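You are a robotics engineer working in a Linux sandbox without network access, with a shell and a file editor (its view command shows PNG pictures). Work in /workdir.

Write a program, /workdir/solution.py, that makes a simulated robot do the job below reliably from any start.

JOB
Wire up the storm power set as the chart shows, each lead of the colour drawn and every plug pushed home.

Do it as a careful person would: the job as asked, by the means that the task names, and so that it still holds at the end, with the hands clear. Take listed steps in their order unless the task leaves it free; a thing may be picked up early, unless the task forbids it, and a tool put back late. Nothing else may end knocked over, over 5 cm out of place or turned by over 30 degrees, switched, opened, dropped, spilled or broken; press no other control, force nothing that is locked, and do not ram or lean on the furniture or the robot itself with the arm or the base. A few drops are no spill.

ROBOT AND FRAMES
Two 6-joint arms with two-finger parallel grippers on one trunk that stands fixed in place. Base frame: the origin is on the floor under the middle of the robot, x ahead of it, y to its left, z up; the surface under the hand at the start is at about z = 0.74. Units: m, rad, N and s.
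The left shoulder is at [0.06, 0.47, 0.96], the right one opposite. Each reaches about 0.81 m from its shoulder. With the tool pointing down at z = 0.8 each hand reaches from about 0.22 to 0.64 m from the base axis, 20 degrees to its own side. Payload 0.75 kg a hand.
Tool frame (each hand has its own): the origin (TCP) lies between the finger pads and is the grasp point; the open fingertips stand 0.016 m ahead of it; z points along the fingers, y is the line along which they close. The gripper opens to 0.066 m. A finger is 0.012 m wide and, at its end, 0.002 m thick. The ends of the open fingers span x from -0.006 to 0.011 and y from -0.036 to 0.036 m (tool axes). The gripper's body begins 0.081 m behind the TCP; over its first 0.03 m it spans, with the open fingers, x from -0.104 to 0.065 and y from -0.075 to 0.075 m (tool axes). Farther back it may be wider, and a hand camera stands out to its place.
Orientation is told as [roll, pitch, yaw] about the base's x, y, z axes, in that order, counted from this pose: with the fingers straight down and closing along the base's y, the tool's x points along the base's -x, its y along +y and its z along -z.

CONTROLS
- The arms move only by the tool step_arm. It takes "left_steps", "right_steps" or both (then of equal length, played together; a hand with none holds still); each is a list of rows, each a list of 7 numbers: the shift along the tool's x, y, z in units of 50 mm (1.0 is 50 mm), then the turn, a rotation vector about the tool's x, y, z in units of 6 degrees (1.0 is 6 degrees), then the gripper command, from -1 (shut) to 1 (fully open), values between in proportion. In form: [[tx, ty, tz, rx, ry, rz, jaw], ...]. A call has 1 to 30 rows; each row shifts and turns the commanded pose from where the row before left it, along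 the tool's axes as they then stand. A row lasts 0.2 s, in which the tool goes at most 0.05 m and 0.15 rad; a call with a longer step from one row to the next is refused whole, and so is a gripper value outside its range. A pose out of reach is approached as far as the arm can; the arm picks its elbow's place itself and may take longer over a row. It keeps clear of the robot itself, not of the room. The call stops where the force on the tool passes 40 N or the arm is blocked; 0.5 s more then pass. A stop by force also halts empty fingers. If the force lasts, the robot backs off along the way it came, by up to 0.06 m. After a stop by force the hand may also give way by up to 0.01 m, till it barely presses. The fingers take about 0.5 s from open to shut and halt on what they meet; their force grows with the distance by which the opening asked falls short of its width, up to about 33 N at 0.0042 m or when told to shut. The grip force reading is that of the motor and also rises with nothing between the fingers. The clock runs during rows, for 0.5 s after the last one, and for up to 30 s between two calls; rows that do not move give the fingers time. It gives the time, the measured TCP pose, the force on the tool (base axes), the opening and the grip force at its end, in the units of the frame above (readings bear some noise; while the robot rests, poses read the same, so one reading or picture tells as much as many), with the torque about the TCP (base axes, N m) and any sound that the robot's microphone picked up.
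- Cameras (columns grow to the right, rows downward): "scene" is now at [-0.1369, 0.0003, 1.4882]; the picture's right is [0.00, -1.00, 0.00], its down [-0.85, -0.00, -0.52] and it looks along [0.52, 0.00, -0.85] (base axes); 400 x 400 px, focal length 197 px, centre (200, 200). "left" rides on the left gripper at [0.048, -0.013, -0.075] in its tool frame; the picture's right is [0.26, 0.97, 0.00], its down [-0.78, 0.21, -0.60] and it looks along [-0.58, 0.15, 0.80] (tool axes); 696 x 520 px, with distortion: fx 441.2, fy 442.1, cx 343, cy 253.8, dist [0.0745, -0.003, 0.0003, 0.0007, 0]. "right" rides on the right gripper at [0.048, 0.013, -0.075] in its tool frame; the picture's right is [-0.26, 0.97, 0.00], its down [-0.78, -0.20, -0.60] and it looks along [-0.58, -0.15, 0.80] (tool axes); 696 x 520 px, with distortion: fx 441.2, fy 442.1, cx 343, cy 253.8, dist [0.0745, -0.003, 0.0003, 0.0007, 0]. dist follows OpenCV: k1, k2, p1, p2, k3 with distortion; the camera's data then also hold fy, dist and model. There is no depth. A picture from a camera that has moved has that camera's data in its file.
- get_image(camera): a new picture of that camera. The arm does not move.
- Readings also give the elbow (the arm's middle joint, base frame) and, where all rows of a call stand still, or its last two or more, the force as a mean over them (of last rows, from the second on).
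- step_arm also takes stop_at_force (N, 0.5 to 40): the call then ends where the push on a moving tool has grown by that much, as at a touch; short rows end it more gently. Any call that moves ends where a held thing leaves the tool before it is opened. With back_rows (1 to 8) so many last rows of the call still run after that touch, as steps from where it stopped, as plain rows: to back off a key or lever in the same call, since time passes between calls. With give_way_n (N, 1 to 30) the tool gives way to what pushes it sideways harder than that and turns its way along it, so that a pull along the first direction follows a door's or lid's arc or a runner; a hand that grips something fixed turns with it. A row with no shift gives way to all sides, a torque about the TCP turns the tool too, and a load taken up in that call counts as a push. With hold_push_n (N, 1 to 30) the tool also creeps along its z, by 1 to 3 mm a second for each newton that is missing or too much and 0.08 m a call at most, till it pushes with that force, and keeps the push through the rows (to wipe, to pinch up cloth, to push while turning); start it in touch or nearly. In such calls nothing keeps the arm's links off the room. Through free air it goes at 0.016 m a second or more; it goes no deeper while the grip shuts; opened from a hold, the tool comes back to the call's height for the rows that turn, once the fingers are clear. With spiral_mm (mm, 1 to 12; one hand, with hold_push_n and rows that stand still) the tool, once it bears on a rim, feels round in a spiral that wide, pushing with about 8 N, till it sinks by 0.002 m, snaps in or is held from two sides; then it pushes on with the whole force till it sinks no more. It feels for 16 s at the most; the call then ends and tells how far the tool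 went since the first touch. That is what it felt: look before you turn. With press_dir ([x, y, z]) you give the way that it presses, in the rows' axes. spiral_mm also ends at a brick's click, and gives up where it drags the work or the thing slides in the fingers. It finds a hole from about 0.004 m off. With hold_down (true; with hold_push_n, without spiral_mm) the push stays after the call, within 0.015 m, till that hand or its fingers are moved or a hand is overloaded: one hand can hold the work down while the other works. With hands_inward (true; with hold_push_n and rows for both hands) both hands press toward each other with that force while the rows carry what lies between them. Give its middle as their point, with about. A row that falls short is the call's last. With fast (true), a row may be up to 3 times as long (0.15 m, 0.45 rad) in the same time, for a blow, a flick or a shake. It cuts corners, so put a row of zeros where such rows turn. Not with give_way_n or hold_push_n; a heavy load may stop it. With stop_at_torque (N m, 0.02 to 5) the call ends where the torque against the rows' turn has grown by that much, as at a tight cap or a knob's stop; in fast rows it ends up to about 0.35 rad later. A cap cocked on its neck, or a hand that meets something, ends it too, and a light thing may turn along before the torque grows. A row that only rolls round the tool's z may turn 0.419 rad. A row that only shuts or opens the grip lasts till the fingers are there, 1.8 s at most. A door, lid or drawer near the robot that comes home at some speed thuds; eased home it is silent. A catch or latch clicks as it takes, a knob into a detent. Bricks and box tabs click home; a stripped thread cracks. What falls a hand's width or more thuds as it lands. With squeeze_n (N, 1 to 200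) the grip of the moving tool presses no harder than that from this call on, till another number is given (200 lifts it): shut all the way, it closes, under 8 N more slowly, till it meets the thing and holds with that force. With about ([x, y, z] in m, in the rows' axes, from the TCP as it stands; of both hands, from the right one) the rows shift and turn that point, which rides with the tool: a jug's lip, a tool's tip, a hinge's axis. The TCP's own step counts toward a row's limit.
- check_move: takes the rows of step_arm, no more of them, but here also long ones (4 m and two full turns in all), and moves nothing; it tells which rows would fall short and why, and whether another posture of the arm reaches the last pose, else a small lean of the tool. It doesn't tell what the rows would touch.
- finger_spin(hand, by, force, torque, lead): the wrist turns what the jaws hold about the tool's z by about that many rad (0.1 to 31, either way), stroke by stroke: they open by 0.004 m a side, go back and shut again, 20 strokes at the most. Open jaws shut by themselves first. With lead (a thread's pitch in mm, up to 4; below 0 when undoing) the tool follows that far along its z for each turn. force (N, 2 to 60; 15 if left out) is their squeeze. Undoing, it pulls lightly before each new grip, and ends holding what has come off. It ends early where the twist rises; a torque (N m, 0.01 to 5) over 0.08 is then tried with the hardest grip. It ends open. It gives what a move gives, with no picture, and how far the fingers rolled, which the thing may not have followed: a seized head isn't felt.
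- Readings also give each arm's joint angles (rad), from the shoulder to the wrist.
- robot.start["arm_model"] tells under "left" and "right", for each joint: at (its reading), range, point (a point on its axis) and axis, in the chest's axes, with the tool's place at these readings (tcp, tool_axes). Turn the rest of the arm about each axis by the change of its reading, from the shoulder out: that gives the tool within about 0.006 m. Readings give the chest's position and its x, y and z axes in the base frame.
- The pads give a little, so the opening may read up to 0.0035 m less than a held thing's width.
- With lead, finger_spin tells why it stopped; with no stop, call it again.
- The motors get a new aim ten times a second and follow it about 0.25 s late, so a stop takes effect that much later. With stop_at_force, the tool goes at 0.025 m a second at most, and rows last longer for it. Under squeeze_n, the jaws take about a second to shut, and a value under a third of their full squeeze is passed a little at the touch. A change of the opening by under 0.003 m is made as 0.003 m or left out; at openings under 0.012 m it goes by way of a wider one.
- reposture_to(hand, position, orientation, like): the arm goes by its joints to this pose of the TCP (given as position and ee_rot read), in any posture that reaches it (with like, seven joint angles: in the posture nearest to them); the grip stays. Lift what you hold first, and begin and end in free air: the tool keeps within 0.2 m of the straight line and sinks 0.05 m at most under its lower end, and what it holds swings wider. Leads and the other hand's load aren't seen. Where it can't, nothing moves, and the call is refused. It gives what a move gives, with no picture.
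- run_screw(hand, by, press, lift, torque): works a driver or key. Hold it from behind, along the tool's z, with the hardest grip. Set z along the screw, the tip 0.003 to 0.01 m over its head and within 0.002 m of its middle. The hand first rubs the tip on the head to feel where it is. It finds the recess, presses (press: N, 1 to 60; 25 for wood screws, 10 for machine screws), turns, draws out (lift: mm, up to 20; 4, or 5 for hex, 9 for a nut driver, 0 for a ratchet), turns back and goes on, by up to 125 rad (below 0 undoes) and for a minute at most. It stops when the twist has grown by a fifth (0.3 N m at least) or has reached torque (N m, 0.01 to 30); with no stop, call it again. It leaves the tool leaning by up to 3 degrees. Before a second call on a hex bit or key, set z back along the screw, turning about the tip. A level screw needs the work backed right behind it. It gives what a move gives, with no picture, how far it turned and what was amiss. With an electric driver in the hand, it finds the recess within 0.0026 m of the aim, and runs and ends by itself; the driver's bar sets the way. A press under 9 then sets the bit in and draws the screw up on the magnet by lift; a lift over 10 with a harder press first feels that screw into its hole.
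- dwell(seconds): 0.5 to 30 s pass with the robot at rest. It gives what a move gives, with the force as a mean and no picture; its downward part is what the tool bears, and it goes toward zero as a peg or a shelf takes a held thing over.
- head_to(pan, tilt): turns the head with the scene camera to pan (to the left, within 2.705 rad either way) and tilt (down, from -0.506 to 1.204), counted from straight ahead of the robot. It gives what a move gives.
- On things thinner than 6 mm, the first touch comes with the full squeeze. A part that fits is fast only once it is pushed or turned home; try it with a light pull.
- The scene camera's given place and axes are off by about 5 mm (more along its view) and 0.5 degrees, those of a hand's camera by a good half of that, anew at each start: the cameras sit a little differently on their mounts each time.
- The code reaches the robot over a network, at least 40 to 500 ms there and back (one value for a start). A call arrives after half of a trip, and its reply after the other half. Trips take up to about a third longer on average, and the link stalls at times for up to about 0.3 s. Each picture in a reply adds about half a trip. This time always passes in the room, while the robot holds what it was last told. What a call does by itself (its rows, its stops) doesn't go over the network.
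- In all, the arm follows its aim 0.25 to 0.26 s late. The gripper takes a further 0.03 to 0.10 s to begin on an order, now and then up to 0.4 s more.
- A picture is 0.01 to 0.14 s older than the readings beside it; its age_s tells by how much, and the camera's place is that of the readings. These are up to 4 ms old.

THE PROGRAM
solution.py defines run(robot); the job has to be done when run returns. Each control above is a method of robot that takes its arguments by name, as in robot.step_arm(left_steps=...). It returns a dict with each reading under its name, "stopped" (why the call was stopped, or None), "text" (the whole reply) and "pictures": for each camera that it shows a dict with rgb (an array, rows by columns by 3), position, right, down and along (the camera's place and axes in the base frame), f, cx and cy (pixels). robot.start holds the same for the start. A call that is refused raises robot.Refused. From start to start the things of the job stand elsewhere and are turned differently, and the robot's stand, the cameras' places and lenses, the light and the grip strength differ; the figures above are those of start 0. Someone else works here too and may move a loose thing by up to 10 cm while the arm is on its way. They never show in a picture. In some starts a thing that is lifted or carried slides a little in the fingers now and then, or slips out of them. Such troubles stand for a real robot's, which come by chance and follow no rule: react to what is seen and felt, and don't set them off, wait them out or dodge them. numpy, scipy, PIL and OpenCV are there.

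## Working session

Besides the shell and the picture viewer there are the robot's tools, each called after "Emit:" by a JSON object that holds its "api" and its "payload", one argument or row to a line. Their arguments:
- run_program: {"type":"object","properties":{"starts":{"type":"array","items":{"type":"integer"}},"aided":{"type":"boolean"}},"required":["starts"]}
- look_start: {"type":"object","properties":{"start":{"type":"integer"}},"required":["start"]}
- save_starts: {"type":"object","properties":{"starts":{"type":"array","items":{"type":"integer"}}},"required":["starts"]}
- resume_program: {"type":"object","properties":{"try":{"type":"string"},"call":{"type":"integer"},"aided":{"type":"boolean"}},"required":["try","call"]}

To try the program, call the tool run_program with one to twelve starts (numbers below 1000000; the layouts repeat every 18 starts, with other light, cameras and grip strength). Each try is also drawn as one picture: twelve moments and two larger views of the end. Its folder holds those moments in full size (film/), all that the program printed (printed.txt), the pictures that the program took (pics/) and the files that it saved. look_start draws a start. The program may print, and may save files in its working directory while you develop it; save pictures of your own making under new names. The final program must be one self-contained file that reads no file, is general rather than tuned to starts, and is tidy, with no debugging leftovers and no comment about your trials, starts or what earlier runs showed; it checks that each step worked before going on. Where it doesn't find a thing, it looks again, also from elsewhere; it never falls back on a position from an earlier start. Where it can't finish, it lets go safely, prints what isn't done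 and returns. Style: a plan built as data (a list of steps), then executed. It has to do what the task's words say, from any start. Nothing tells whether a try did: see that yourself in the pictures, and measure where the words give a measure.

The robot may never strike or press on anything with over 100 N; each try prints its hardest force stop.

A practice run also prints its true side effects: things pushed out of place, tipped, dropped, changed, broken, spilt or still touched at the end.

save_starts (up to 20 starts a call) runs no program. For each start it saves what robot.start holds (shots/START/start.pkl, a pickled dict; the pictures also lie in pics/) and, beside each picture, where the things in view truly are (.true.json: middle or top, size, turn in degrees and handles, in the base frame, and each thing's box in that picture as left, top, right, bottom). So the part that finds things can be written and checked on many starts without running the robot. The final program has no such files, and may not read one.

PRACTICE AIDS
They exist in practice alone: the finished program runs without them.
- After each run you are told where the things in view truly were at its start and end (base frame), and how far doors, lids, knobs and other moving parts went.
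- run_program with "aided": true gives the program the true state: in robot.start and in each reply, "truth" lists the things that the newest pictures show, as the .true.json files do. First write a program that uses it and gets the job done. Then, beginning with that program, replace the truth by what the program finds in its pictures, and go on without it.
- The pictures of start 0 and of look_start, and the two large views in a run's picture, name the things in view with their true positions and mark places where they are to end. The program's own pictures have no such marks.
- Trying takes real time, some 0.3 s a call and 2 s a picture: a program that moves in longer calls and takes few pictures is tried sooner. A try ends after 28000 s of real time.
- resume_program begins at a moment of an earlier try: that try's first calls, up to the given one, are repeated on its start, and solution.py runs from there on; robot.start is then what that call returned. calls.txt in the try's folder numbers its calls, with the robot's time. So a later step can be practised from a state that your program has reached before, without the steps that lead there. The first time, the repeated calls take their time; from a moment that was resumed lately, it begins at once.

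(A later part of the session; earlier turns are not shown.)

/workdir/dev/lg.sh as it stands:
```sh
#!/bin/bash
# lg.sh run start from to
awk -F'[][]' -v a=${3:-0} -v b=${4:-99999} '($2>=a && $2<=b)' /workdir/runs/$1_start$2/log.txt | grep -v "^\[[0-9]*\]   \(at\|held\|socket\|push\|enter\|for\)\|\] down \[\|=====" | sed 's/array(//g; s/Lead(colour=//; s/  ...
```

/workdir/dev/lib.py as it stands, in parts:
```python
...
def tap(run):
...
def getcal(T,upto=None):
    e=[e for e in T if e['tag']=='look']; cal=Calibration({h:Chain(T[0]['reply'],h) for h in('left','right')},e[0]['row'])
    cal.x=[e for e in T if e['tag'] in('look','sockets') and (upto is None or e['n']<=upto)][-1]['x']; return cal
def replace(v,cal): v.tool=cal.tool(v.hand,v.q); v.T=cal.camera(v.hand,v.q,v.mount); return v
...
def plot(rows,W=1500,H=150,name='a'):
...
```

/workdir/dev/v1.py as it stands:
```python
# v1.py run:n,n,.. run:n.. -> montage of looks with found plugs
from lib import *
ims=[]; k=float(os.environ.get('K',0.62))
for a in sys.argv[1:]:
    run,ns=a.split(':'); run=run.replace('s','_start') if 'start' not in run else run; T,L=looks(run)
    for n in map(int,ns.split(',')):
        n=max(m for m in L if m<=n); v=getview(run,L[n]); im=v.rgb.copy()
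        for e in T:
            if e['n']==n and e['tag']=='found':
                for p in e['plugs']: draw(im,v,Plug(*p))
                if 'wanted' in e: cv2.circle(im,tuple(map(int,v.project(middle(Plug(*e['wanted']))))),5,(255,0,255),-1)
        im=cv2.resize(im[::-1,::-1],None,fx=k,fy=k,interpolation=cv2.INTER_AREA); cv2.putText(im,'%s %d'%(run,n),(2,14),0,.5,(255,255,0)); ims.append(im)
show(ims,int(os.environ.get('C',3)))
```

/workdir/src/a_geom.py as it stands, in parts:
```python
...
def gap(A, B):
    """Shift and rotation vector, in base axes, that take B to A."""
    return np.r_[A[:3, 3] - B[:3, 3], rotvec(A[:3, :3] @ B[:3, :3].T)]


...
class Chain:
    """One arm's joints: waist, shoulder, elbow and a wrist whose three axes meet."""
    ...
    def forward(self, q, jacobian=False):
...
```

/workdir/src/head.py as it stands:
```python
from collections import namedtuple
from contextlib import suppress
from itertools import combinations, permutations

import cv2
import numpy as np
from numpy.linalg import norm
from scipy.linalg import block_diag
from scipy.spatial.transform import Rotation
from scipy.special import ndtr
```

```bash
cd /workdir; python3 dev/t39.py 024 all | cut -c1-190 | head -90
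```

```text
0 58 solar - l 0.2 0.00 1 0.73 0.95 [-0.6 -2.2] [-5.8  0.2 -0.9] [ 1.9  0.4 -2. ] 8:9 15:9 21:9 26:10 31:10 MISS
0 101 SUN- l 0.35 0.00 1 0.73 0.94 [-0.7 -2.2] [-5.4 -0.7  0.3] [ 4.7 -0.1  0.7] 8:10 15:12 21:15 ok
0 144 lamp l 0.57 0.00 1 0.73 0.98 [-1.5 -1.9] [-6.3  0.  -1.3] [ 4.   0.6 -0.3] 8:8 15:8 21:9 26:10 31:10 MISS
0 191 LAMP l 0.5 0.00 1 0.76 0.98 [ 0.5 -0.9] [-7.8 -0.3  0.7] [ 2.3 -0.5 -1. ] 8:5 15:7 21:10 ok
0 226 battery + r 0.12 0.00 1 0.79 0.97 [-0.4 -1.2] [-7.2  0.1 -1. ] [ 0.1  0.5 -3.6] 8:5 15:6 21:6 26:7 31:7 MISS
0 268 BAT+ r 0.27 0.00 1 0.77 0.95 [-1.1  0.8] [-6.2 -0.7 -0.8] [-0.1  1.2 -1.1] 8:6 15:7 21:7 26:7 31:8 MISS
0 306 BAT+ r 0.35 0.00 1 0.77 0.95 [0.1 0.4] [-5.3 -0.8 -0.3] [-0.4  1.3 -0.5] 8:5 15:7 21:7 TROUBLE
0 348 BAT+ r 0.35 0.00 1 0.77 0.95 [-0.4  1.1] [-6.2  0.7  0.5] [ 0.7  1.7 -0.6] 8:6 15:7 21:7 26:8 31:8 MISS
0 398 battery + r 0.5 -0.15 1 0.76 0.97 [-0.2 -0.4] [-5.5 -0.2  0.2] [-0.7 -0.1 -3.9] 8:5 15:5 21:5 26:6 31:8 MISS
0 442 battery + r 0.35 0.00 1 0.74 0.97 [ 0.1 -0.5] [-6.   0.1 -1.3] [ 0.1  0.6 -5.2] 8:2 MISS
0 482 battery + r 0.35 0.00 1 0.76 0.97 [-0.6  0.1] [-7.7 -0.1 -1. ] [ 0.2  0.3 -3.9] 8:5 15:6 21:6 26:6 31:8 MISS
0 584 fan r 0.64 0.00 1 0.68 0.99 [ 1.1 -0.4] [-6.4  0.6 -0.6] [ 3.7 -0.5 -1. ] 8:7 15:8 21:8 26:9 31:11 ok
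0 615 FAN r 0.35 0.15 1 0.81 0.97 [-0.5 -1.6] [-6.8 -0.2  0.2] [ 1.1  1.5 -0.4] 8:1 MISS
0 651 solar + l 0.27 0.00 1 0.78 0.94 [ 0.6 -0.1] [-6.5 -1.2 -0.5] [ 0.5 -2.1 -2.4] 8:6 15:7 21:8 26:8 TROUBLE
0 681 solar + l 0.27 0.00 1 0.69 0.96 [-0.8 -1.9] [-6.   0.7  0.1] [ 8.1 -0.  -0.7] 8:11 15:12 21:16 ok
0 704 SUN+ l 0.35 0.00 1 0.73 0.97 [0.7 0. ] [-6.1 -0.7  0.1] [ 1.5 -1.4 -0.7] 8:7 15:9 21:9 26:9 31:9 MISS
0 766 battery - r 0.35 0.00 1 0.59 0.98 [ 0.1 -0.8] [-7.  -0.3 -0.9] [-0.4 -0.3 -4.2] 8:5 15:5 21:5 26:5 TROUBLE
0 796 battery - r 0.35 0.00 1 0.67 0.99 [3.1 2.1] [-5.3  0.3 -0.1] [ 2.2  0.5 -5.4] 8:3 15:3 21:4 26:4 TROUBLE
0 828 battery - r 0.35 0.00 1 0.57 0.98 [-0.2 -1. ] [-6.5  0.5 -1.3] [ 1.8 -0.6 -3.1] 8:11 15:12 21:14 26:14 31:15 MISS
0 890 battery - r 0.35 0.00 1 0.67 0.98 [ 0.  -1.5] [-5.6 -0.2  0.2] [ 5.7 -0.3 -0.1] 8:12 15:12 21:16 ok
0 917 BAT- r 0.35 0.00 1 0.60 0.98 [1.4 0.2] [-4.9  0.8  0.6] [ 7.  -0.6 -0.5] 8:11 15:15 ok
== 0  Mo o Mo o MT M T MM MT MT MMT o Mo T o MMMo T T MMMT o o
10 56 solar - l 0.35 0.00 1 0.79 0.95 [0.7 0.1] [-6.7  0.8 -1.8] [ 6.  -0.1 -0.5] 8:12 15:12 21:13 26:14 31:18 ok
10 81 SUN- l 0.35 -0.15 1 0.74 0.91 [ 1.6 -0.3] [-5.  -0.2 -0.5] [ 5.2 -0.8 -0.7] 8:11 15:13 21:17 ok
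10 105 battery + r 0.35 -0.15 1 0.77 0.93 [1.6 1.2] [-6.2  0.8 -0.6] [ 0.7  0.7 -5.5] 8:6 15:7 21:7 26:7 TROUBLE
10 135 battery + r 0.27 0.00 1 0.76 0.92 [-1.3 -0.6] [-6.8 -1.2 -0.7] [ 1.1 -0.1 -4.9] 8:3 15:7 21:7 26:7 31:8 MISS
10 179 battery + r 0.2 0.00 1 0.76 0.91 [ 2.7 -0.9] [-6.1  4.3 -0.3] [-0.   3.6 -5.2] 8:0 MISS
10 243 battery + r 0.2 0.00 1 0.77 0.92 [-0.4 -0.4] [-5.8  0.5  0.8] [ 6.2  0.2 -0.1] 8:12 15:15 ok
10 265 BAT+ r 0.35 0.00 1 0.70 0.90 [-1.2 -0.8] [-6.6  1.   0.3] [5.1 0.  0.7] 8:10 15:11 21:11 26:12 31:13 MISS
10 327 fan r 0.64 0.00 1 0.74 0.98 [ 0.  -1.6] [-6.   1.4 -2.1] [ 2.9  0.1 -0.8] 8:6 15:9 21:9 26:11 ok
10 357 FAN r 0.35 0.00 1 0.80 0.90 [-0.2 -1.1] [-6.8 -0.1  0.9] [ 1.  -0.1  0.5] 8:5 15:6 21:10 ok
10 384 lamp l 0.64 0.00 1 0.78 0.98 [-0.8 -0.8] [-6.4  3.3 -0.2] [ 3.2  0.7 -0.5] 8:6 15:8 21:11 ok
10 412 LAMP r 0.35 0.00 1 0.69 0.85 [ 1.6 -1.1] [-6.5  0.3 -0.3] [ 4.2 -2.7  0. ] 8:9 15:12 21:15 26:15 31:15 MISS
10 515 LAMP r 0.35 0.00 1 0.88 0.94 [-2.3 -1.9] [-6.7 -0.6 -0.1] [ 2.9  1.5 -1.1] 8:3 15:3 21:3 26:3 31:3 MISS
10 556 solar + l 0.35 0.00 1 0.67 0.94 [-0.6 -0.8] [-5.7  0.6  0.7] [ 5.1 -0.2  0.1] 8:12 15:13 21:14 26:17 ok
10 582 SUN+ l 0.35 0.00 1 0.78 0.91 [ 1.  -1.3] [-6.3  0.5 -0.3] [ 0.8 -1.9 -1. ] 8:2 MISS
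10 617 battery - r 0.27 0.00 1 0.70 0.90 [-1.4 -1.1] [-6.   1.1 -1.9] [ 2.9  0.8 -4. ] 8:8 15:10 21:10 26:10 31:11 MISS
10 687 battery - r 0.2 0.00 1 0.69 0.90 [-0.1  0.6] [-5.3  0.5  0.4] [ 6.3 -0.  -0.4] 8:12 15:13 21:16 ok
10 712 BAT- r 0.35 0.00 1 0.76 0.91 [-0.  -0.2] [-5.2 -2.3  0.1] [ 5.5  0.1 -0.7] 8:12 15:13 21:13 26:16 31:18 ok
== 10  o o T MT MMMT o MMMo o o o MMMMMM Mo o Mo MMT o o
12 56 solar - l 0.35 0.00 1 0.76 0.96 [-0.4 -0.2] [-6.   0.3 -1.2] [ 6.2 -0.  -0.7] 8:12 15:13 21:13 26:17 ok
12 82 SUN- l 0.35 -0.45 1 0.71 0.90 [ 0.1 -1. ] [-6.3 -0.5 -0.2] [ 0.1 -4.1 -3.5] 8:1 MISS
12 127 SUN- r 0.27 0.15 1 0.70 0.96 [-0.3  0.1] [-6.9 -0.5  0. ] [ 2.   1.4 -2.5] 8:9 15:9 21:10 26:10 31:10 MISS
12 168 solar + l 0.35 0.00 1 0.77 0.95 [ 0.6 -0.2] [-4.8 -2.   0.8] [ 0.9 -2.3 -3.6] 8:7 15:7 21:8 26:9 31:9 MISS
12 204 SUN+ l 0.35 -0.15 1 0.75 0.94 [ 0.5 -0.7] [-6.7 -1.5 -1.4] [-0.  -3.7 -3.5] 8:1 MISS
12 264 SUN+ l 0.43 -0.15 1 0.63 0.94 [-0.1 -0.8] [-5.8 -0.7 -0.2] [-0.4 -2.5 -1.4] 8:1 MISS
12 297 SUN+ l 0.43 -0.15 1 0.58 0.50 [0.1 0.8] [-5.6 -0.2 -1.1] [ 1.9 -1.9 -2.8] 8:6 15:7 21:8 26:8 31:8 MISS
12 341 SUN+ l 0.43 -0.15 1 0.55 0.79 [ 1.6 -6.8] [-1.3  5.3 -0.2] [ 1.7 -0.9 -2.5] 8:3 15:4 21:5 26:5 31:6 MISS
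12 390 SUN+ l 0.43 -0.15 1 0.73 0.93 [ 0.4 -0.9] [-6.3  0.1 -1.4] [ 0.7 -1.1 -0.9] 8:6 15:7 21:7 26:7 TROUBLE
12 422 SUN+ l 0.43 -0.15 1 0.61 0.94 [-0.4 -0.8] [-6.  -0.5  0.1] [ 1.9 -1.4 -1.8] 8:7 15:7 21:8 26:8 31:8 MISS
12 467 SUN+ l 0.43 -0.15 1 0.76 0.96 [ 3.9 -5.4] [-6.6  0.5 -1.7] [ 1.6 -1.3 -2.7] 8:7 15:10 21:10 26:10 31:11 MISS
12 509 LAMP r 0.35 0.00 1 0.86 0.97 [ 0.6 -0.3] [-7.1 -0.6  0.5] [ 2.3  0.  -0.9] 8:5 15:7 21:7 26:8 31:12 ok
12 556 lamp l 0.57 0.00 1 0.73 0.98 [0.9 0.1] [-6.1  0.1  0.5] [ 2.6 -0.5 -1.1] 8:6 15:10 ok
12 579 battery + r 0.35 0.00 1 0.78 0.97 [ 0.2 -1.1] [-6.4 -0.1 -0.5] [ 0.7  0.1 -6.1] 8:6 15:6 21:7 26:7 31:9 MISS
12 630 battery + r 0.35 0.00 1 0.77 0.96 [ 1.7 -1. ] [-6.7  1.5  0. ] [ 1.8  0.  -2.9] 8:8 15:8 21:9 26:9 31:10 MISS
12 682 BAT+ r 0.35 0.00 1 0.82 0.97 [-0.1 -0.8] [-5.9 -0.1 -0.9] [ 0.4  1.3 -2. ] 8:6 15:7 21:7 26:7 31:8 MISS
12 752 battery + r 0.35 0.00 1 0.79 0.96 [-0.5  0.1] [-6.1 -0.9 -0.2] [ 0.8 -0.1 -4.9] 8:6 15:6 21:7 26:7 31:8 MISS
12 806 battery + r 0.35 0.00 1 0.82 0.96 [1.4 0.1] [-5.8  1.3 -0. ] [ 1.4  0.9 -4.8] 8:7 15:7 21:8 26:9 31:9 MISS
12 862 battery + r 0.27 0.00 1 0.81 0.95 [1.  1.1] [-6.4  0.8  0.1] [ 2.   0.7 -3.2] 8:7 15:8 21:8 26:9 31:9 MISS
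12 917 battery + r 0.27 0.00 1 0.82 0.96 [ 1.1 -0.8] [-5.6  1.1 -1.2] [ 0.7  1.2 -5.2] 8:6 15:7 21:7 26:7 31:7 MISS
12 958 battery + r 0.35 0.00 1 0.76 0.95 [ 4.  -0.3] [-5.9  3.7  0.1] [ 0.6  4.2 -5.4] 8:2 MISS
12 1020 battery + r 0.35 0.00 1 0.81 0.97 [0.7 0.2] [-6.9  0.9 -0. ] [ 0.8  0.6 -4.8] 8:6 15:6 21:6 26:6 31:8 MISS
12 1214 fan r 0.64 0.00 1 0.76 0.94 [0.7 1.6] [-8.   0.  -1.5] [ -6.2   1.9 -10.1] 8:-5 MISS
12 1252 FAN r 0.35 0.00 1 0.83 0.92 [-0.2 -1.1] [-7.7 -0.3  0.4] [ 2.5 -0.2  0.8] 8:6 15:7 21:11 ok
== 12  o MM Mo Mo MMMM M MT MM T MT Mo o o MM MMT MMMT MMT MMT MM MT MMMT MM Mo o
16 70 SUN- l 0.43 -0.30 1 0.76 0.94 [-1.1 -0.9] [-4.1  0.5  1. ] [ 4.4 -0.1  0.1] 8:12 15:16 ok
16 96 solar - l 0.43 0.00 1 0.70 0.98 [-0.4 -0.2] [-5.6  0.3  0.1] [ 6.9  0.7 -1.1] 8:13 15:13 21:16 26:18 ok
16 149 solar + l 0.35 0.00 1 0.75 0.96 [-0.8 -0.1] [-6.5 -0.6 -0.6] [ 5.3 -0.4 -0.2] 8:11 15:12 21:16 ok
16 305 lamp l 0.57 0.00 1 0.72 0.99 [2.1 4.8] [-7.7 -0.8 -0.9] [ 1.4 -0.2 -1.6] 8:2 MISS
16 363 LAMP r 0.35 0.00 1 0.87 0.96 [-0.7 -0.4] [-5.3 -0.1 -0.4] [ 3.5 -0.6 -1.9] 8:6 15:7 21:9 26:13 ok
16 402 battery + r 0.35 0.00 1 0.77 0.97 [ 0.6 -0.7] [-7.  -1.4 -0.6] [ 0.  -1.3 -5.8] 8:1 MISS
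16 442 BAT+ r 0.35 0.00 1 0.81 0.97 [ 1.1 -0.6] [-6.1 -0.5 -0.4] [ 0.4  0.7 -1.4] 8:5 15:6 21:7 26:7 TROUBLE
16 474 BAT+ r 0.35 0.00 1 0.83 0.98 [-1.1  0.2] [-4.8 -0.8  0. ] [-0.5  0.9 -0.9] 8:4 15:5 21:5 TROUBLE
16 505 BAT+ r 0.35 0.00 1 0.82 0.97 [-0.9 -0.4] [-6.8  1.   0.4] [-0.1  3.2 -1.9] 8:1 MISS
16 571 FAN r 0.35 0.00 1 0.83 0.94 [0.  0.3] [-6.6 -0.2 -0.3] [1.9 0.6 0.5] 8:6 15:6 21:10 ok
16 597 fan r 0.64 0.00 1 0.78 0.99 [-0.7  0.6] [-6.1 -0.3  0.4] [ 3.5 -0.3 -0.6] 8:6 15:8 21:8 26:9 31:10 MISS
16 652 battery - r 0.35 0.00 1 0.65 0.99 [ 0.6 -0.9] [-6.3 -0.5 -0.1] [ 5.5 -0.8 -0.6] 8:11 15:12 21:13 26:13 31:14 MISS
16 691 BAT- r 0.35 0.00 1 0.76 0.96 [ 0.3 -0.8] [-6.2  0.1 -1. ] [ 6.1  0.4 -1.2] 8:11 15:13 21:13 26:17 ok
== 16  o o o Mo o Mo T T MMMo o MMo Mo o
3 56 solar - l 0.35 0.00 1 0.74 0.97 [-0.6  0.1] [-5.8  0.1  0.1] [ 5.2  0.3 -0.2] 8:12 15:12 21:15 ok
3 79 SUN- l 0.35 0.00 1 0.72 0.92 [-1.6 -0.8] [-6.7 -1.1 -0.3] [ 0.3 -3.1 -2.4] 8:1 MISS
3 133 SUN- l 0.35 0.00 1 0.73 0.92 [ 0.1 -0.4] [-8.5  0.8 -1.4] [ 2.3 -0.7 -0.4] 8:11 15:12 21:13 26:17 ok
3 158 LAMP r 0.35 0.00 1 0.83 0.98 [-0.8 -0.1] [-6.5 -1.3 -1.6] [ 3.7 -0.7 -1.1] 8:6 15:7 21:9 26:10 31:13 ok
3 200 lamp l 0.57 0.00 1 0.77 0.99 [ 1.8 -0.6] [-6.1 -0.8 -0.3] [ 2.9  0.6 -0.8] 8:6 15:7 21:7 26:11 ok
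3 241 battery + r 0.27 0.00 1 0.71 0.97 [ 0.6 -1.4] [-6.9  0.1 -1.3] [ 1.7  0.5 -3.7] 8:10 15:11 21:16 26:17 ok
3 267 BAT+ r 0.35 0.00 1 0.78 0.93 [-0.6 -1. ] [-6.2 -0.5 -0.4] [ 4.3 -0.   0.2] 8:11 15:13 21:17 ok
3 290 fan r 0.64 0.00 1 0.68 0.99 [ 0.5 -0.1] [-6.3 -0.4 -0.5] [ 4.5 -0.6 -0.1] 8:8 15:9 21:9 26:12 31:13 ok
3 321 FAN r 0.35 0.00 1 0.80 0.95 [-0.8 -1.1] [-6.  -0.4 -0.3] [2.3 0.1 0.1] 8:5 15:7 21:11 ok
3 347 solar + l 0.27 0.00 1 0.73 0.95 [ 1.3 -0.6] [-5.7  0.1 -1.3] [ 1.6 -0.3 -3.3] 8:7 15:8 21:8 26:8 31:14 MISS
3 386 SUN+ l 0.2 0.00 1 0.76 0.91 [-0. -1.] [-6.6 -0.1 -0.7] [ 5.1 -0.1  0.1] 8:11 15:12 21:16 ok
```

```bash
cd /workdir; grep -l spiral dev/*.py runs/*/solution.py 2>/dev/null | head; ls dev; ls runs | awk -F_ '{print $1}' | uniq -c | tr '\n' ' '; grep -n spiral dev/*.py | cut -c1-220 | head -20; ls runs/024_start0 | head -20
```

```text
dev/e4.py
runs/005_start0/solution.py
runs/013_start1/solution.py
runs/014_start1/solution.py
runs/015_start1/solution.py
runs/016_start1/solution.py
runs/017_start12/solution.py
runs/018_start8/solution.py
build.sh
disc.py
discs.pkl
e1.py
e2.py
e3.py
e4.py
e5.py
e6.py
e7.py
e8.py
geo.py
hdr.py
kin.py
layouts.pkl
lg.sh
lib.py
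lineups.pkl
mont.py
sub.py
t1.py
t10.py
t11.py
t12.py
t13.py
t14.py
t15.py
t16.py
t17.py
t18.py
t19.py
t2.py
t20.py
t21.py
t22.py
t23.py
t24.py
t25.py
t26.py
t27.py
t28.py
t29.py
t3.py
t30.py
t31.py
t32.py
t33.py
t34.py
t35.py
t36.py
t37.py
t38.py
t39.py
t4.py
t40.py
t41.py
t42.py
t43.py
t5.py
t6.py
t7.py
t8.py
t9.py
tap.py
v1.py
v2.py
      1 002       3 003       1 004       1 005       3 006       4 007       3 008       3 009       9 010       3 011       1 012       1 013       1 014       1 015       1 016       1 017       1 018       1 019       4 020       1 021       1 022       1 023       6 024       1 025 dev/e4.py:6:    show(robot.step_arm(**{name+'_steps':[[0,0,0,0,0,0,-1]]*5},hold_push_n=28,spiral_mm=3,press_dir=d.tolist()))
dev/e4.py:7:    show(robot.step_arm(**{name+'_steps':[[0,0,0,0,0,0,-1]]*5},hold_push_n=28,spiral_mm=3,press_dir=d.tolist())); robot.get_image(camera=name)
calls.txt
film
film.png
log.txt
pics
printed.txt
solution.py
tap.pkl
```

```bash
cd /workdir; cat dev/e4.py | cut -c1-260; for r in 013_start1 014_start1 015_start1 016_start1 017_start12 018_start8; do echo == $r; grep -i -n "spiral\|felt\|sank\|since" runs/$r/log.txt runs/$r/printed.txt | cut -c1-420 | head -5; done
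```

```text
def run(robot):
    r=robot.start; name='left' if r['left_grip_width']<0.02 else 'right'
    R=turned(*r[name+'_ee_rot'])@DOWN; d=R.T@[1,0,0]; p0=np.array(r[name+'_position'])
    def show(r): print(round(r['clock'],1),(np.array(r[name+'_position'])-p0)*1e3,r[name+'_contact_force'],[l for l in r['text'].split('\n') if not l.startswith(('left_','right_','chest','head','clock','left j','right j'))])
    show(robot.step_arm(**{name+'_steps':[[*(d*0.004/0.05),0,0,0,-1]]}))
    show(robot.step_arm(**{name+'_steps':[[0,0,0,0,0,0,-1]]*5},hold_push_n=28,spiral_mm=3,press_dir=d.tolist()))
    show(robot.step_arm(**{name+'_steps':[[0,0,0,0,0,0,-1]]*5},hold_push_n=28,spiral_mm=3,press_dir=d.tolist())); robot.get_image(camera=name)
== 013_start1
runs/013_start1/printed.txt:2:102.2 [ 7.8  0.7 -2.2] [-17.7, -0.1, -9.5] ['the left tool went since the first touch: [0.0059, 0.0037, -0.0001]']
== 014_start1
runs/014_start1/printed.txt:2:140.1 [12.8  0.   0.1] [4.5, 6.4, 5.5] ['the right tool went since the first touch: [0.0103, -0.0022, 0.0006]', 'heard: snap', 'stopped in row 5 (right hand): it sank and bears again, or is held from two sides; the commanded pose is now the measured one']
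== 015_start1
runs/015_start1/printed.txt:2:209.0 [19.5  0.7 -1.6] [-1.1, 1.0, 5.4] ['the right tool went since the first touch: [0.0176, -0.0021, 0.0001]', 'heard: snap', 'stops so far: 1, the hardest at 40 N', 'stopped in row 5 (right hand): it sank and bears again, or is held from two sides; the commanded pose is now the measured one']
== 016_start1
runs/016_start1/printed.txt:2:93.3 [ 5.4  0.4 -3.4] [-1.5, 1.7, 6.3] ['the left tool went since the first touch: [0.0037, 0.0028, -0.0009]', 'stops so far: 1, the hardest at 40 N', 'stopped in row 5 (left hand): the force on the tool passed its limit at 40 N (the readings are from after the stop); the commanded pose is now the measured one']
runs/016_start1/printed.txt:3:105.3 [11.2  1.4 -3.4] [0.7, -1.8, 7.6] ['the left tool went since the first touch: [0.0058, 0.0007, 0.0]', 'stops so far: 2, the hardest at 40 N', 'stopped in row 5 (left hand): the force on the tool passed its limit at 40 N (the readings are from after the stop); the commanded pose is now the measured one']
== 017_start12
runs/017_start12/printed.txt:2:87.1 [ 7.  -1.2 -5.9] [-2.1, -1.2, 3.1] ['the right tool went since the first touch: [0.0064, -0.0011, -0.0041]', 'stopped in row 5 (right hand): it sank and bears again, or is held from two sides; the commanded pose is now the measured one']
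runs/017_start12/printed.txt:3:91.2 [10.1 -1.1 -9.1] [6.7, 5.0, 4.6] ['the right tool went since the first touch: [0.0032, 0.0, -0.0037]', 'stops so far: 1, the hardest at 40 N', 'stopped in row 5 (right hand): the force on the tool passed its limit at 40 N (the readings are from after the stop); the commanded pose is now the measured one']
== 018_start8
runs/018_start8/printed.txt:2:86.2 [ 6.   4.9 -2.1] [-11.4, 4.7, 3.0] ['the right tool went since the first touch: [0.0018, 0.0013, 0.0005]']
runs/018_start8/printed.txt:3:103.0 [ 7.1  3.1 -0.1] [-20.5, -7.6, -2.9] ['the right tool went since the first touch: [0.0013, -0.0017, 0.0019]']grep: runs/013_start1/log.txt: No such file or directory
grep: runs/014_start1/log.txt: No such file or directory
grep: runs/015_start1/log.txt: No such file or directory
grep: runs/016_start1/log.txt: No such file or directory
grep: runs/017_start12/log.txt: No such file or directory
grep: runs/018_start8/log.txt: No such file or directory
```

```bash
cd /workdir; dev/lg.sh 024 0 195 222; echo; dev/lg.sh 024 0 515 580;  grep "down \[" runs/024_start0/log.txt | awk -F'[][]' '($2>=200 && $2<=210)||($2>=520 && $2<=580)'; cd dev; rm -f ../v/a.png; python3 v1.py 024s0:203,208,522,527,540,545
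```

```text
[198] seated LAMP ('0.82', [-1.92, 0.14, 0.65]), [-2., 4., 0.]))
[198] ##### connect ['red', ends=('BAT+', 'battery +'))] 374.3
[198] choose [('0.94 3.3', 'banana', [ -23., -264.]), 'battery +'), ('0.94 1.2', 'banana', [ -65., -288.]), 'BAT+')]
[198] direct 3.34 relay 3.39
[201] near right [ 0.2 -0.45 -0.3 ] banana 0.94 moved 3 turn 0.02 [ -25.82 -264.97 -32.55] 120.0
[207] width 0.0 []
[208] TROUBLE the fingers didn't close on the red plug alone
[210] choose [('0.94 1.2', 'banana', [ -65., -288.]), 'battery +')]
[212] near right [ 0.12 -0.1 0. ] banana 0.94 moved 2 turn 0.00 [ -66.09 -289.59 -32.54] 121.0
[216] width 11.9 ['banana']

[520] choose [('0.80 0.1', 'banana', [-110., -320.]), 'battery +'), ('0.80 0.0', 'banana', [-110., -80.]), 'BAT+')]
[522] near right [0.35 0. 0. ] banana 0.95 moved 4 turn 0.04 [-113.55 -318.44 -32.38] 3.0
[526] width 0.0 []
[527] TROUBLE the fingers didn't close on the red plug alone
[529] FAILED the fingers didn't close on the red plug alone
[529] ##### connect ['green', ends=('FAN', 'fan'))] 849.0
[529] choose [('0.91 0.8', 'barrel', [-65., -5.]), 'fan'), ('0.90 0.2', 'barrel', [-111., 6.]), 'FAN')]
[531] TROUBLE the green plug isn't where it was
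[531] choose [('0.90 0.6', 'barrel', [-111., 6.]), 'fan')]
[533] TROUBLE the green plug isn't where it was
[536] search ('FAN', 'fan') 0 0 ['0.66']
[536] choose [('0.66 0.4', 'barrel', [-125., 127.]), 'FAN')]
[538] near left [0.35 0. 0. ] barrel 0.71 moved 47 turn 0.09 [-160.8 158.45 -32.76] 128.0
[540] near left [0.35 0.1 0. ] barrel 0.71 moved 2 turn 0.01 [-161.11 159.03 -31.39] 128.0
[544] width 0.0 []
[545] TROUBLE the fingers didn't close on the green plug alone
[549] search ('FAN', 'fan') 0 0 []
[551] search ('FAN', 'fan') 0 0.15 ['0.82', '0.65']
[551] choose [('0.72 4.0', 'barrel', [-155., 173.]), 'fan'), ('0.89 1.0', 'barrel', [-170., 158.]), 'FAN')]
[551] direct inf relay 2.89
[553] near left [0.2 0. 3.14] barrel 0.91 moved 6 turn 0.07 [-158.22 172.7 -31.47] 126.0
[557] width 11.7 ['barrel']
[558] lay down [-190. -80. -33.5] 126.0 (0.2, 0, 3.141592653589793)
[567] near right [0.64 0. 0. ] barrel 0.89 moved 25 turn 0.83 [-213.67 -86.73 -31.35] 173.0
[569] near right [0.64 0. 0. ] barrel 0.64 moved 3 turn 0.03 [-215.94 -85.59 -33.15] 175.0
[573] width 11.9 ['barrel']
[206] down [  2.41   1.45   4.08   7.59 -10.07  -5.56] [-2.7 -3.3  5.8]
[525] down [  0.99   6.38  10.85  10.45 -19.44   6.61] [-15.1  -1.3  23.5]
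[543] down [  5.3   -3.47  11.32 -14.3  -17.57  -0.63] [ 7.1 -5.8 18. ]
[556] down [  3.89  -1.81  12.24 -10.01 -13.38  -1.53] [-12.1  12.6  22.9]
[558] lay down [-190.   -80.   -33.5] 126.0 (0.2, 0, 3.141592653589793)
[572] down [ 2.07 -2.14 -1.58 -3.32  1.93 -0.37] [ 9.5  5.3 -0.3]
```

View /workdir/v/a.png

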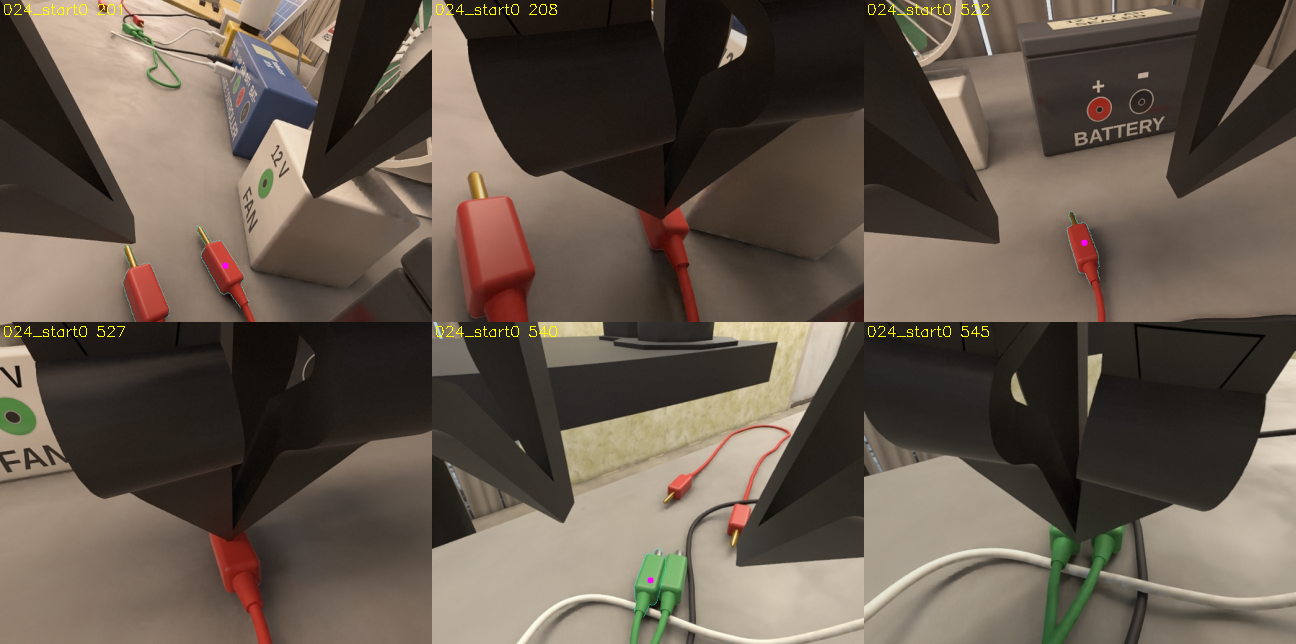

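```bash
cd /workdir/dev; cat > t44.py <<'E'
from lib import *
run=sys.argv[1].replace('s','_start'); T=tap(run); cal=getcal(T)
for a in sys.argv[2:]:
    lo,hi=map(int,a.split('-'))
    for e in T:
        if lo<=e['n']<=hi and e['tag']=='follow':
            ch=cal.chains[e['hand']]; r=[c for c in T if c['n']==e['n'] and c['tag']=='call'][0]['reply']
            print(e['n'],e['hand'],'pos',ch.forward(e['q'])[:3,3]*1e3,'err',gap(ch.forward(e['q']),ch.forward(e['path'][-1]))[:3]*1e3,'dq',((e['q']-e['path'][-1])*1e3).round(),'mv',((e['path'][-1]-e['before'])*1e3).round(),'w %.1f'%(r[e['hand']+'_grip_width']*1e3),r[e['hand']+'_contact_force'])
    print()
E
python3 t44.py 024s0 200-207 521-526 539-544 552-557
cat > t45.py <<'E'
# statistics of 'down' errors
import re,glob,sys,numpy as np
np.set_printoptions(precision=1,suppress=True,linewidth=200)
def vec(s): return [np.array([float(x) for x in m.split()]) for m in re.findall(r'\[([-\d\. e+]+)\]',s)]
R=[]
for f in sorted(glob.glob(f'/workdir/runs/{sys.argv[1]}_start*/log.txt')):
    for l in open(f):
        if '] down [' in l: v=vec(l); R.append(np.r_[v[1][:3],v[2]])
R=np.array(R); print(len(R)); print(np.percentile(R,[2,10,25,50,75,90,98],axis=0))
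E
python3 t45.py 024
```

```text
200 right pos [ 484.8  -282.61  828.49] err [-0.59  0.1  -1.42] dq [  4.   3.   0. -19.  -2.  26.] mv [  616.   825.  -250.   445. -1000. -1825.] w 66.0 [-4.2, -1.7, 1.5]
202 right pos [ 499.9  -270.19  788.  ] err [ 0.98 -0.92 -0.88] dq [ -4.   3.  -2.  12.  -1. -14.] mv [  9.  68. -33.  46. -38. -37.] w 29.0 [-4.7, -1.9, 2.5]
203 right pos [ 505.89 -264.7   772.4 ] err [ 0.49 -0.86 -0.55] dq [-2.  2. -1. -1.  1.  3.] mv [ 10.  54. -34.  22. -20. -16.] w 29.0 [-4.3, -1.4, 2.7]
204 right pos [ 509.6  -260.91  762.19] err [-0.15 -0.67 -0.14] dq [-1. -0.  1. -6. -0. 10.] mv [  6.  37. -24.  23. -13. -22.] w 29.0 [-4.8, -2.1, 3.2]
206 right pos [ 513.6 -257.6  762.9] err [2.43 1.45 4.06] dq [ 1. -6. -2. 12. -4. -5.] mv [ 2. 12. -5.  2. -4.  4.] w 18.3 [-2.7, -3.3, 5.8]

521 right pos [ 398.1 -311.6  829.2] err [-6.    0.03 -6.78] dq [  2.  15.  -3.  42.  18. -42.] mv [ 811.  625.  -26. -437. -879.  866.] w 66.0 [-4.5, -2.6, 1.3]
523 right pos [ 418.83 -302.31  785.73] err [-3.89  6.98 -2.63] dq [ 16.   6.   0.  21.  -7. -17.] mv [-18.  78. -23. -73. -73.  46.] w 21.8 [-4.5, -1.6, 2.0]
524 right pos [ 426.21 -302.1   771.71] err [-2.41  6.56  0.44] dq [ 14.  -0.  -4.  34.   3. -36.] mv [-24.  55. -20. -76. -31.  68.] w 21.8 [-3.5, -2.1, 3.1]
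525 right pos [ 433.53 -301.81  770.83] err [ 0.98  6.46 10.94] dq [ 14. -29.   3.   3.   6.   4.] mv [-19.  41. -11. -76. -25.  75.] w 21.6 [-15.1, -1.3, 23.5]

539 left pos [407.22 132.78 821.8 ] err [-1.93  1.36 -8.34] dq [ 2. 16.  1. -2. -1.  1.] mv [ -61. -222.  428.  109. -188.   18.] w 65.8 [7.1, -8.7, -2.0]
541 left pos [392.62 142.08 783.8 ] err [-1.89 -0.34  0.28] dq [ 1. -4.  8.  5. -3.  1.] mv [  2.  -2.  72.   1. -79.  -6.] w 28.8 [7.7, -7.4, -3.2]
542 left pos [390.72 145.99 770.4 ] err [ 1.35 -0.37  3.68] dq [-0. -5. -5. -3.  7. -6.] mv [  0.  14.  36.  -4. -51.  -2.] w 28.8 [1.5, -1.4, 1.6]
543 left pos [391.31 145.39 767.  ] err [ 5.38 -3.59 11.48] dq [ -1. -19. -12.  -2.   8.  -1.] mv [  1.  13.  32.   4. -42.   5.] w 28.8 [7.1, -5.8, 18.0]

552 left pos [381.11 184.4  836.4 ] err [0.2  2.24 1.55] dq [-3. -6.  3. -5.  5.  4.] mv [ -276.   166.   158.    54.  -526. -1357.] w 66.0 [0.6, -1.0, 2.8]
554 left pos [385.51 169.21 789.3 ] err [ 3.01 -4.17  0.87] dq [  3.   6. -13.  -2.  -4.  -0.] mv [ 12.  65.  -7.  -6. -62.  47.] w 22.0 [-3.8, 4.4, 2.2]
555 left pos [385.81 170.11 772.89] err [ 1.22 -0.58  2.18] dq [-1. -4. -2.  2.  1. -6.] mv [ -1.  45.   1.   6. -35.  -3.] w 22.0 [-3.2, 2.7, 2.3]
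556 left pos [389.91 167.   771.29] err [ 3.92 -1.89 12.4 ] dq [ -3. -27.  -4.  -4.  15.  -0.] mv [  3.  39.  -8.   1. -26.   4.] w 22.2 [-12.1, 12.6, 22.9]

123
[[-2.4 -2.5 -1.  -9.2 -7.1  1.2]
 [-1.  -1.1 -0.2 -7.  -5.4  2. ]
 [-0.5 -0.6  0.2 -5.2 -2.3  2.3]
 [ 0.3 -0.   0.7 -3.8 -0.7  3.3]
 [ 1.1  0.6  1.5 -2.6  3.8  5.8]
 [ 2.4  1.4  2.7  1.3  7.1  8.1]
 [ 5.   4.6 11.5  7.5 12.2 21. ]]
```

```bash
cd /workdir/dev; cat > t46.py <<'E'
from lib import *
rows=[]
for run,h in (('024_start0','right'),('024_start3','left')):
    T=tap(run); F=[e for e in T if e['tag']=='follow' and e['hand']==h]
    L=np.array([e['lag'] for e in F])*1e3
    for j in (0,1,2,3,4): rows.append([L[:,0,j],L[:,1,j]])
    print([ (i,e['n']) for i,e in enumerate(F)][::25])
plot(rows,W=1300,H=100)
E
rm -f ../v/a.png; python3 t46.py
```

```text
[(0, 24), (25, 175), (50, 243), (75, 284), (100, 324), (125, 373), (150, 418), (175, 459), (200, 505), (225, 577), (250, 625), (275, 787), (300, 828), (325, 873), (350, 917)]
[(0, 5), (25, 70), (50, 110), (75, 193), (100, 358)]
```

View /workdir/v/a.png

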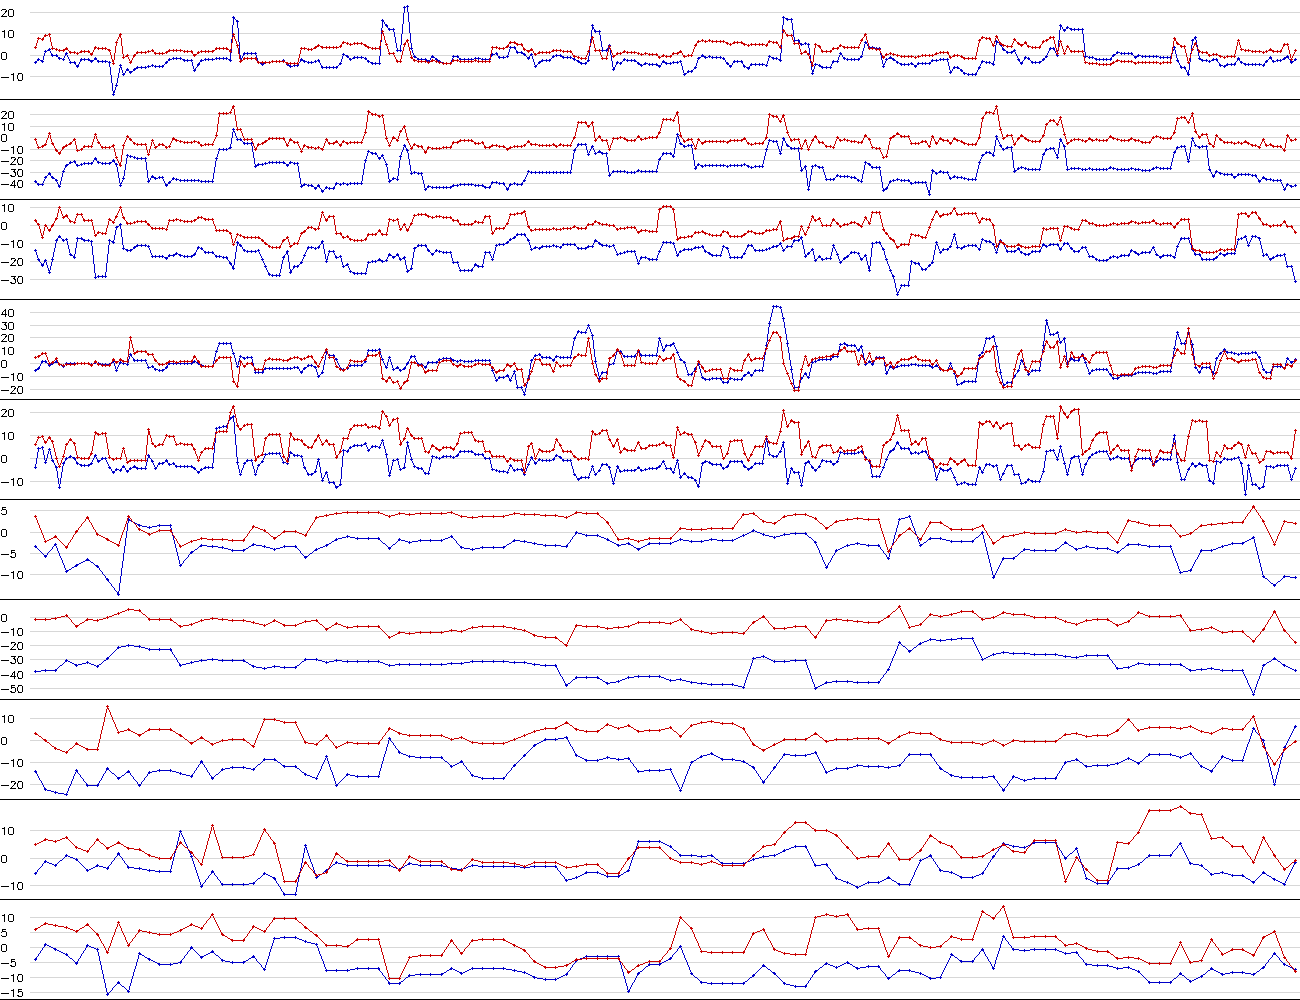

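```bash
cd /workdir/dev; cat > t47.py <<'E'
from lib import *
D=[]
for f in sorted(glob.glob('/workdir/runs/024_start*')):
    run=os.path.basename(f); T=tap(run); ch={h:Chain(T[0]['reply'],h) for h in('left','right')}
    ep={'left':0,'right':0}; clean={'left':True,'right':True}; last=None; qq={}
    for e in T:
        if e['tag']=='call':
            h='left' if 'left_steps' in e['k'] or e['k'].get('hand')=='left' else 'right' if 'right_steps' in e['k'] or e['k'].get('hand')=='right' else None
            if h is None: continue
            if e['m']=='reposture_to': ep[h]+=1; clean[h]=True
            if e['reply'].get('stopped') or any('out of reach' in k for k in e['reply']): ep[h]+=1; clean[h]=False
            last=e
        if e['tag']=='follow':
            h=e['hand']; r=np.abs(e['aim']-e['path'][-1]-e['lag']).argmin(0); rows=last['k'][h+'_steps']
            Tq,J=ch[h].forward(e['q'],True)
            D.append(dict(run=run,n=e['n'],h=h,ep=ep[h],clean=clean[h],r=r,lag=e['aim']-e['q'],q=e['q'],goal=e['path'][-1],mv=e['q']-e['before'],want=e['path'][-1]-e['before'],rows=len(rows),
              speed=norm(rows[-2][:3])*50 if len(rows)>1 else 0,J=J,pos=Tq[:3,3],R=Tq[:3,:3],force=last['reply'][h+'_contact_force'],w=last['reply'][h+'_grip_width'],clock=last['reply']['clock'],np=len(e['path']),sh=ch[h].points[1]))
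pickle.dump(D,open('lags.pkl','wb')); print(len(D))
E
python3 t47.py; cat > t48.py <<'E'
from lib import *
D=pickle.load(open('lags.pkl','rb'))
C=[d for d in D if d['clean']]
print(len(C))
for j in range(6):
  for r in (0,1):
    out=[]
    for lo,hi in ((0.002,0.006),(0.006,0.015),(0.015,0.04),(0.04,0.1),(0.1,0.3),(0.3,9)):
        v=np.array([d['lag'][j] for d in C if d['r'][j]==r and lo<d['mv'][j]*(2*r-1)<=hi])*1e3
        out.append('%5.1f±%4.1f(%3d)'%(np.median(v),1.48*np.median(abs(v-np.median(v))),len(v)) if len(v)>3 else ' '*15)
    print(j,r,*out)
E
python3 t48.py
```

```text
2826
2572
0 0  -3.2± 2.6(199)  -3.0± 2.8(466)  -2.5± 2.3(431)  -2.7± 2.6( 68)  -2.3± 3.5( 87)  -4.1± 5.2(208)
0 1   2.2± 2.6( 99)   2.3± 2.6(182)   2.7± 2.7(157)   1.0± 2.2( 31)   2.7± 2.1(105)   2.4± 3.5(213)
1 0 -36.4±10.7( 10) -44.7± 5.9( 19) -42.5± 9.4(166) -37.7± 7.7(201) -34.1±13.0( 94) -22.9± 7.6(163)
1 1  -7.3± 4.6( 16)  -5.3± 3.8(102)  -4.3± 4.0(907)  -3.9± 4.7(533)  -3.9± 5.4(113)  -3.6± 5.5(221)
2 0 -12.2± 4.9( 48) -13.1± 4.4(158) -12.8± 4.9(443) -14.8± 7.0(786) -13.9± 7.1(202) -13.9± 9.3(186)
2 1   3.0± 5.7( 31)   1.6± 5.2( 75)  -0.3± 4.8(100)   3.8± 4.9(145)   2.0± 6.6(132)   1.9± 5.4(179)
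3 0  -2.6± 5.1(102)  -2.6± 5.2(165)  -2.0± 4.6(265)  -2.7± 6.8(140)  -3.4± 5.1(105)  -3.8± 4.7(102)
3 1   1.0± 4.0(131)  -0.7± 4.9(319)  -0.2± 6.6(411)   0.1± 8.1(210)   1.8± 4.4(110)   3.6± 4.2(104)
4 0  -2.5± 3.6( 36)  -3.4± 5.0(122)  -4.8± 5.2(354)  -3.5± 4.7(316)  -3.5± 5.3(147)  -3.9± 6.0(137)
4 1   3.9± 3.8( 43)   2.7± 4.4(179)   2.0± 6.2(562)   0.8± 7.6(341)   3.5± 5.3(169)   4.4± 6.9( 80)
5 0  -2.0± 4.8(104)  -1.2± 6.7(180)  -1.9± 8.1(501)  -1.8± 6.2(249)  -3.7± 5.6(102)  -3.7± 6.6(300)
5 1   3.4± 5.9( 71)   3.9± 6.5(122)   4.1± 8.3(136)   4.7± 8.1(126)   2.7± 6.5( 89)   3.3± 6.3(271)
```

```bash
cd /workdir/dev; sed -i "s/D.append(dict(run=run,/D.append(dict(est=e['lag'],run=run,/" t47.py; python3 t47.py; cat > t49.py <<'E'
from lib import *
from scipy.optimize import minimize
D=pickle.load(open('lags.pkl','rb'))
S={}
for d in D: S.setdefault((d['run'],d['h']),[]).append(d)
for s in S.values():
    for i,d in enumerate(s):
        d['learn']=i+1<len(s) and np.abs(s[i+1]['est']-d['est']).max()>0
        d['len']=norm((d['J']@d['want'])[:3]); d['trav']=np.abs(d['q']-s[i-1]['q']).max() if i else 1
        d['eval']=d['learn'] and d['len']<0.02 and d['clean']; d['new']=i==0 or d['ep']!=s[i-1]['ep']
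        d['s']=2*d['r']-1
        d['reach']=norm((d['pos']-d['sh'])[:2])
def report(E,name):
    E=np.array(E)*1e3; print(name,len(E),'rms',np.sqrt(np.mean(E.clip(-4,4)**2,0)),'mad',1.48*np.median(abs(E),0),'>2mm',np.mean(norm(E,axis=1)>2).round(3))
def err(d,pred):
    e=np.where(d['mv']*d['s']>0.0005,pred-d['lag'],np.where(d['want']*d['s']>0.0008,-d['want'],0))
    return (d['J']@e)[:3]
report([err(d,d['est'][d['r'],range(6)]) for d in D if d['eval']],'old')
W0=np.array([2.7,18,8,1.5,3.5,3])*1e-3; C0=np.array([0,-22,-5.5,-1,0,1])*1e-3
def simple(g,gw,gbig,out=None):
    E=[]
    for s in S.values():
        c,w=C0.copy(),W0.copy(); lasts=np.zeros(6)
        for d in s:
            if d['new'] and d['clean']: c=C0.copy()
            pred=c+d['s']*w
            if d['eval']: E.append(err(d,pred))
            if d['learn']:
                went=(d['mv']*d['s']>0.002)|(d['want']*d['s']>0.004)
                n=np.where(went,d['lag']-pred,0).clip(-.02,.02)*(g if d['len']<0.035 else gbig)
                c+=(1-gw)*n; w+=gw*n*d['s']
    return E
for g in (0.4,0.6,0.8,1):
    for gw in (0,0.1,0.3):
        for gb in (0,0.5): report(simple(g,gw,gb),'g %.1f gw %.1f gb %.1f'%(g,gw,gb))
E
python3 t49.py
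```

```text
2826
old 1081 rms [1.32 1.35 1.51] mad [0.96 1.09 0.95] >2mm 0.333
g 0.4 gw 0.0 gb 0.0 1081 rms [1.07 1.07 1.47] mad [0.89 0.91 1.09] >2mm 0.306
g 0.4 gw 0.0 gb 0.5 1081 rms [1.   1.04 1.4 ] mad [0.84 0.9  1.06] >2mm 0.273
g 0.4 gw 0.1 gb 0.0 1081 rms [1.1  1.06 1.46] mad [0.91 0.91 1.07] >2mm 0.305
g 0.4 gw 0.1 gb 0.5 1081 rms [1.08 1.09 1.48] mad [0.86 0.95 1.03] >2mm 0.274
g 0.4 gw 0.3 gb 0.0 1081 rms [1.15 1.11 1.47] mad [0.93 0.96 1.08] >2mm 0.309
g 0.4 gw 0.3 gb 0.5 1081 rms [1.12 1.15 1.43] mad [0.86 1.02 0.99] >2mm 0.278
g 0.6 gw 0.0 gb 0.0 1081 rms [1.05 1.08 1.42] mad [0.87 0.92 1.  ] >2mm 0.278
g 0.6 gw 0.0 gb 0.5 1081 rms [0.99 1.05 1.34] mad [0.8  0.89 0.95] >2mm 0.246
g 0.6 gw 0.1 gb 0.0 1081 rms [1.09 1.08 1.4 ] mad [0.9  0.92 0.98] >2mm 0.282
g 0.6 gw 0.1 gb 0.5 1081 rms [1.06 1.09 1.39] mad [0.84 0.94 0.95] >2mm 0.253
g 0.6 gw 0.3 gb 0.0 1081 rms [1.17 1.13 1.42] mad [0.91 0.96 1.  ] >2mm 0.291
g 0.6 gw 0.3 gb 0.5 1081 rms [1.1  1.15 1.36] mad [0.86 0.99 0.94] >2mm 0.267
g 0.8 gw 0.0 gb 0.0 1081 rms [1.06 1.12 1.4 ] mad [0.84 0.95 0.94] >2mm 0.277
g 0.8 gw 0.0 gb 0.5 1081 rms [1.   1.08 1.33] mad [0.81 0.92 0.9 ] >2mm 0.255
g 0.8 gw 0.1 gb 0.0 1081 rms [1.11 1.11 1.38] mad [0.89 0.95 0.92] >2mm 0.284
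g 0.8 gw 0.1 gb 0.5 1081 rms [1.07 1.11 1.35] mad [0.84 0.96 0.88] >2mm 0.265
g 0.8 gw 0.3 gb 0.0 1081 rms [1.21 1.18 1.42] mad [0.92 0.98 0.93] >2mm 0.316
g 0.8 gw 0.3 gb 0.5 1081 rms [1.12 1.17 1.33] mad [0.86 0.99 0.91] >2mm 0.284
g 1.0 gw 0.0 gb 0.0 1081 rms [1.09 1.17 1.41] mad [0.89 1.02 0.94] >2mm 0.29
g 1.0 gw 0.0 gb 0.5 1081 rms [1.04 1.13 1.35] mad [0.85 0.98 0.93] >2mm 0.278
g 1.0 gw 0.1 gb 0.0 1081 rms [1.17 1.17 1.4 ] mad [0.94 1.04 0.97] >2mm 0.307
g 1.0 gw 0.1 gb 0.5 1081 rms [1.11 1.16 1.36] mad [0.92 1.02 0.95] >2mm 0.292
g 1.0 gw 0.3 gb 0.0 1081 rms [1.3  1.25 1.44] mad [1.01 1.09 0.98] >2mm 0.34
g 1.0 gw 0.3 gb 0.5 1081 rms [1.18 1.22 1.35] mad [0.96 1.05 0.95] >2mm 0.314
```

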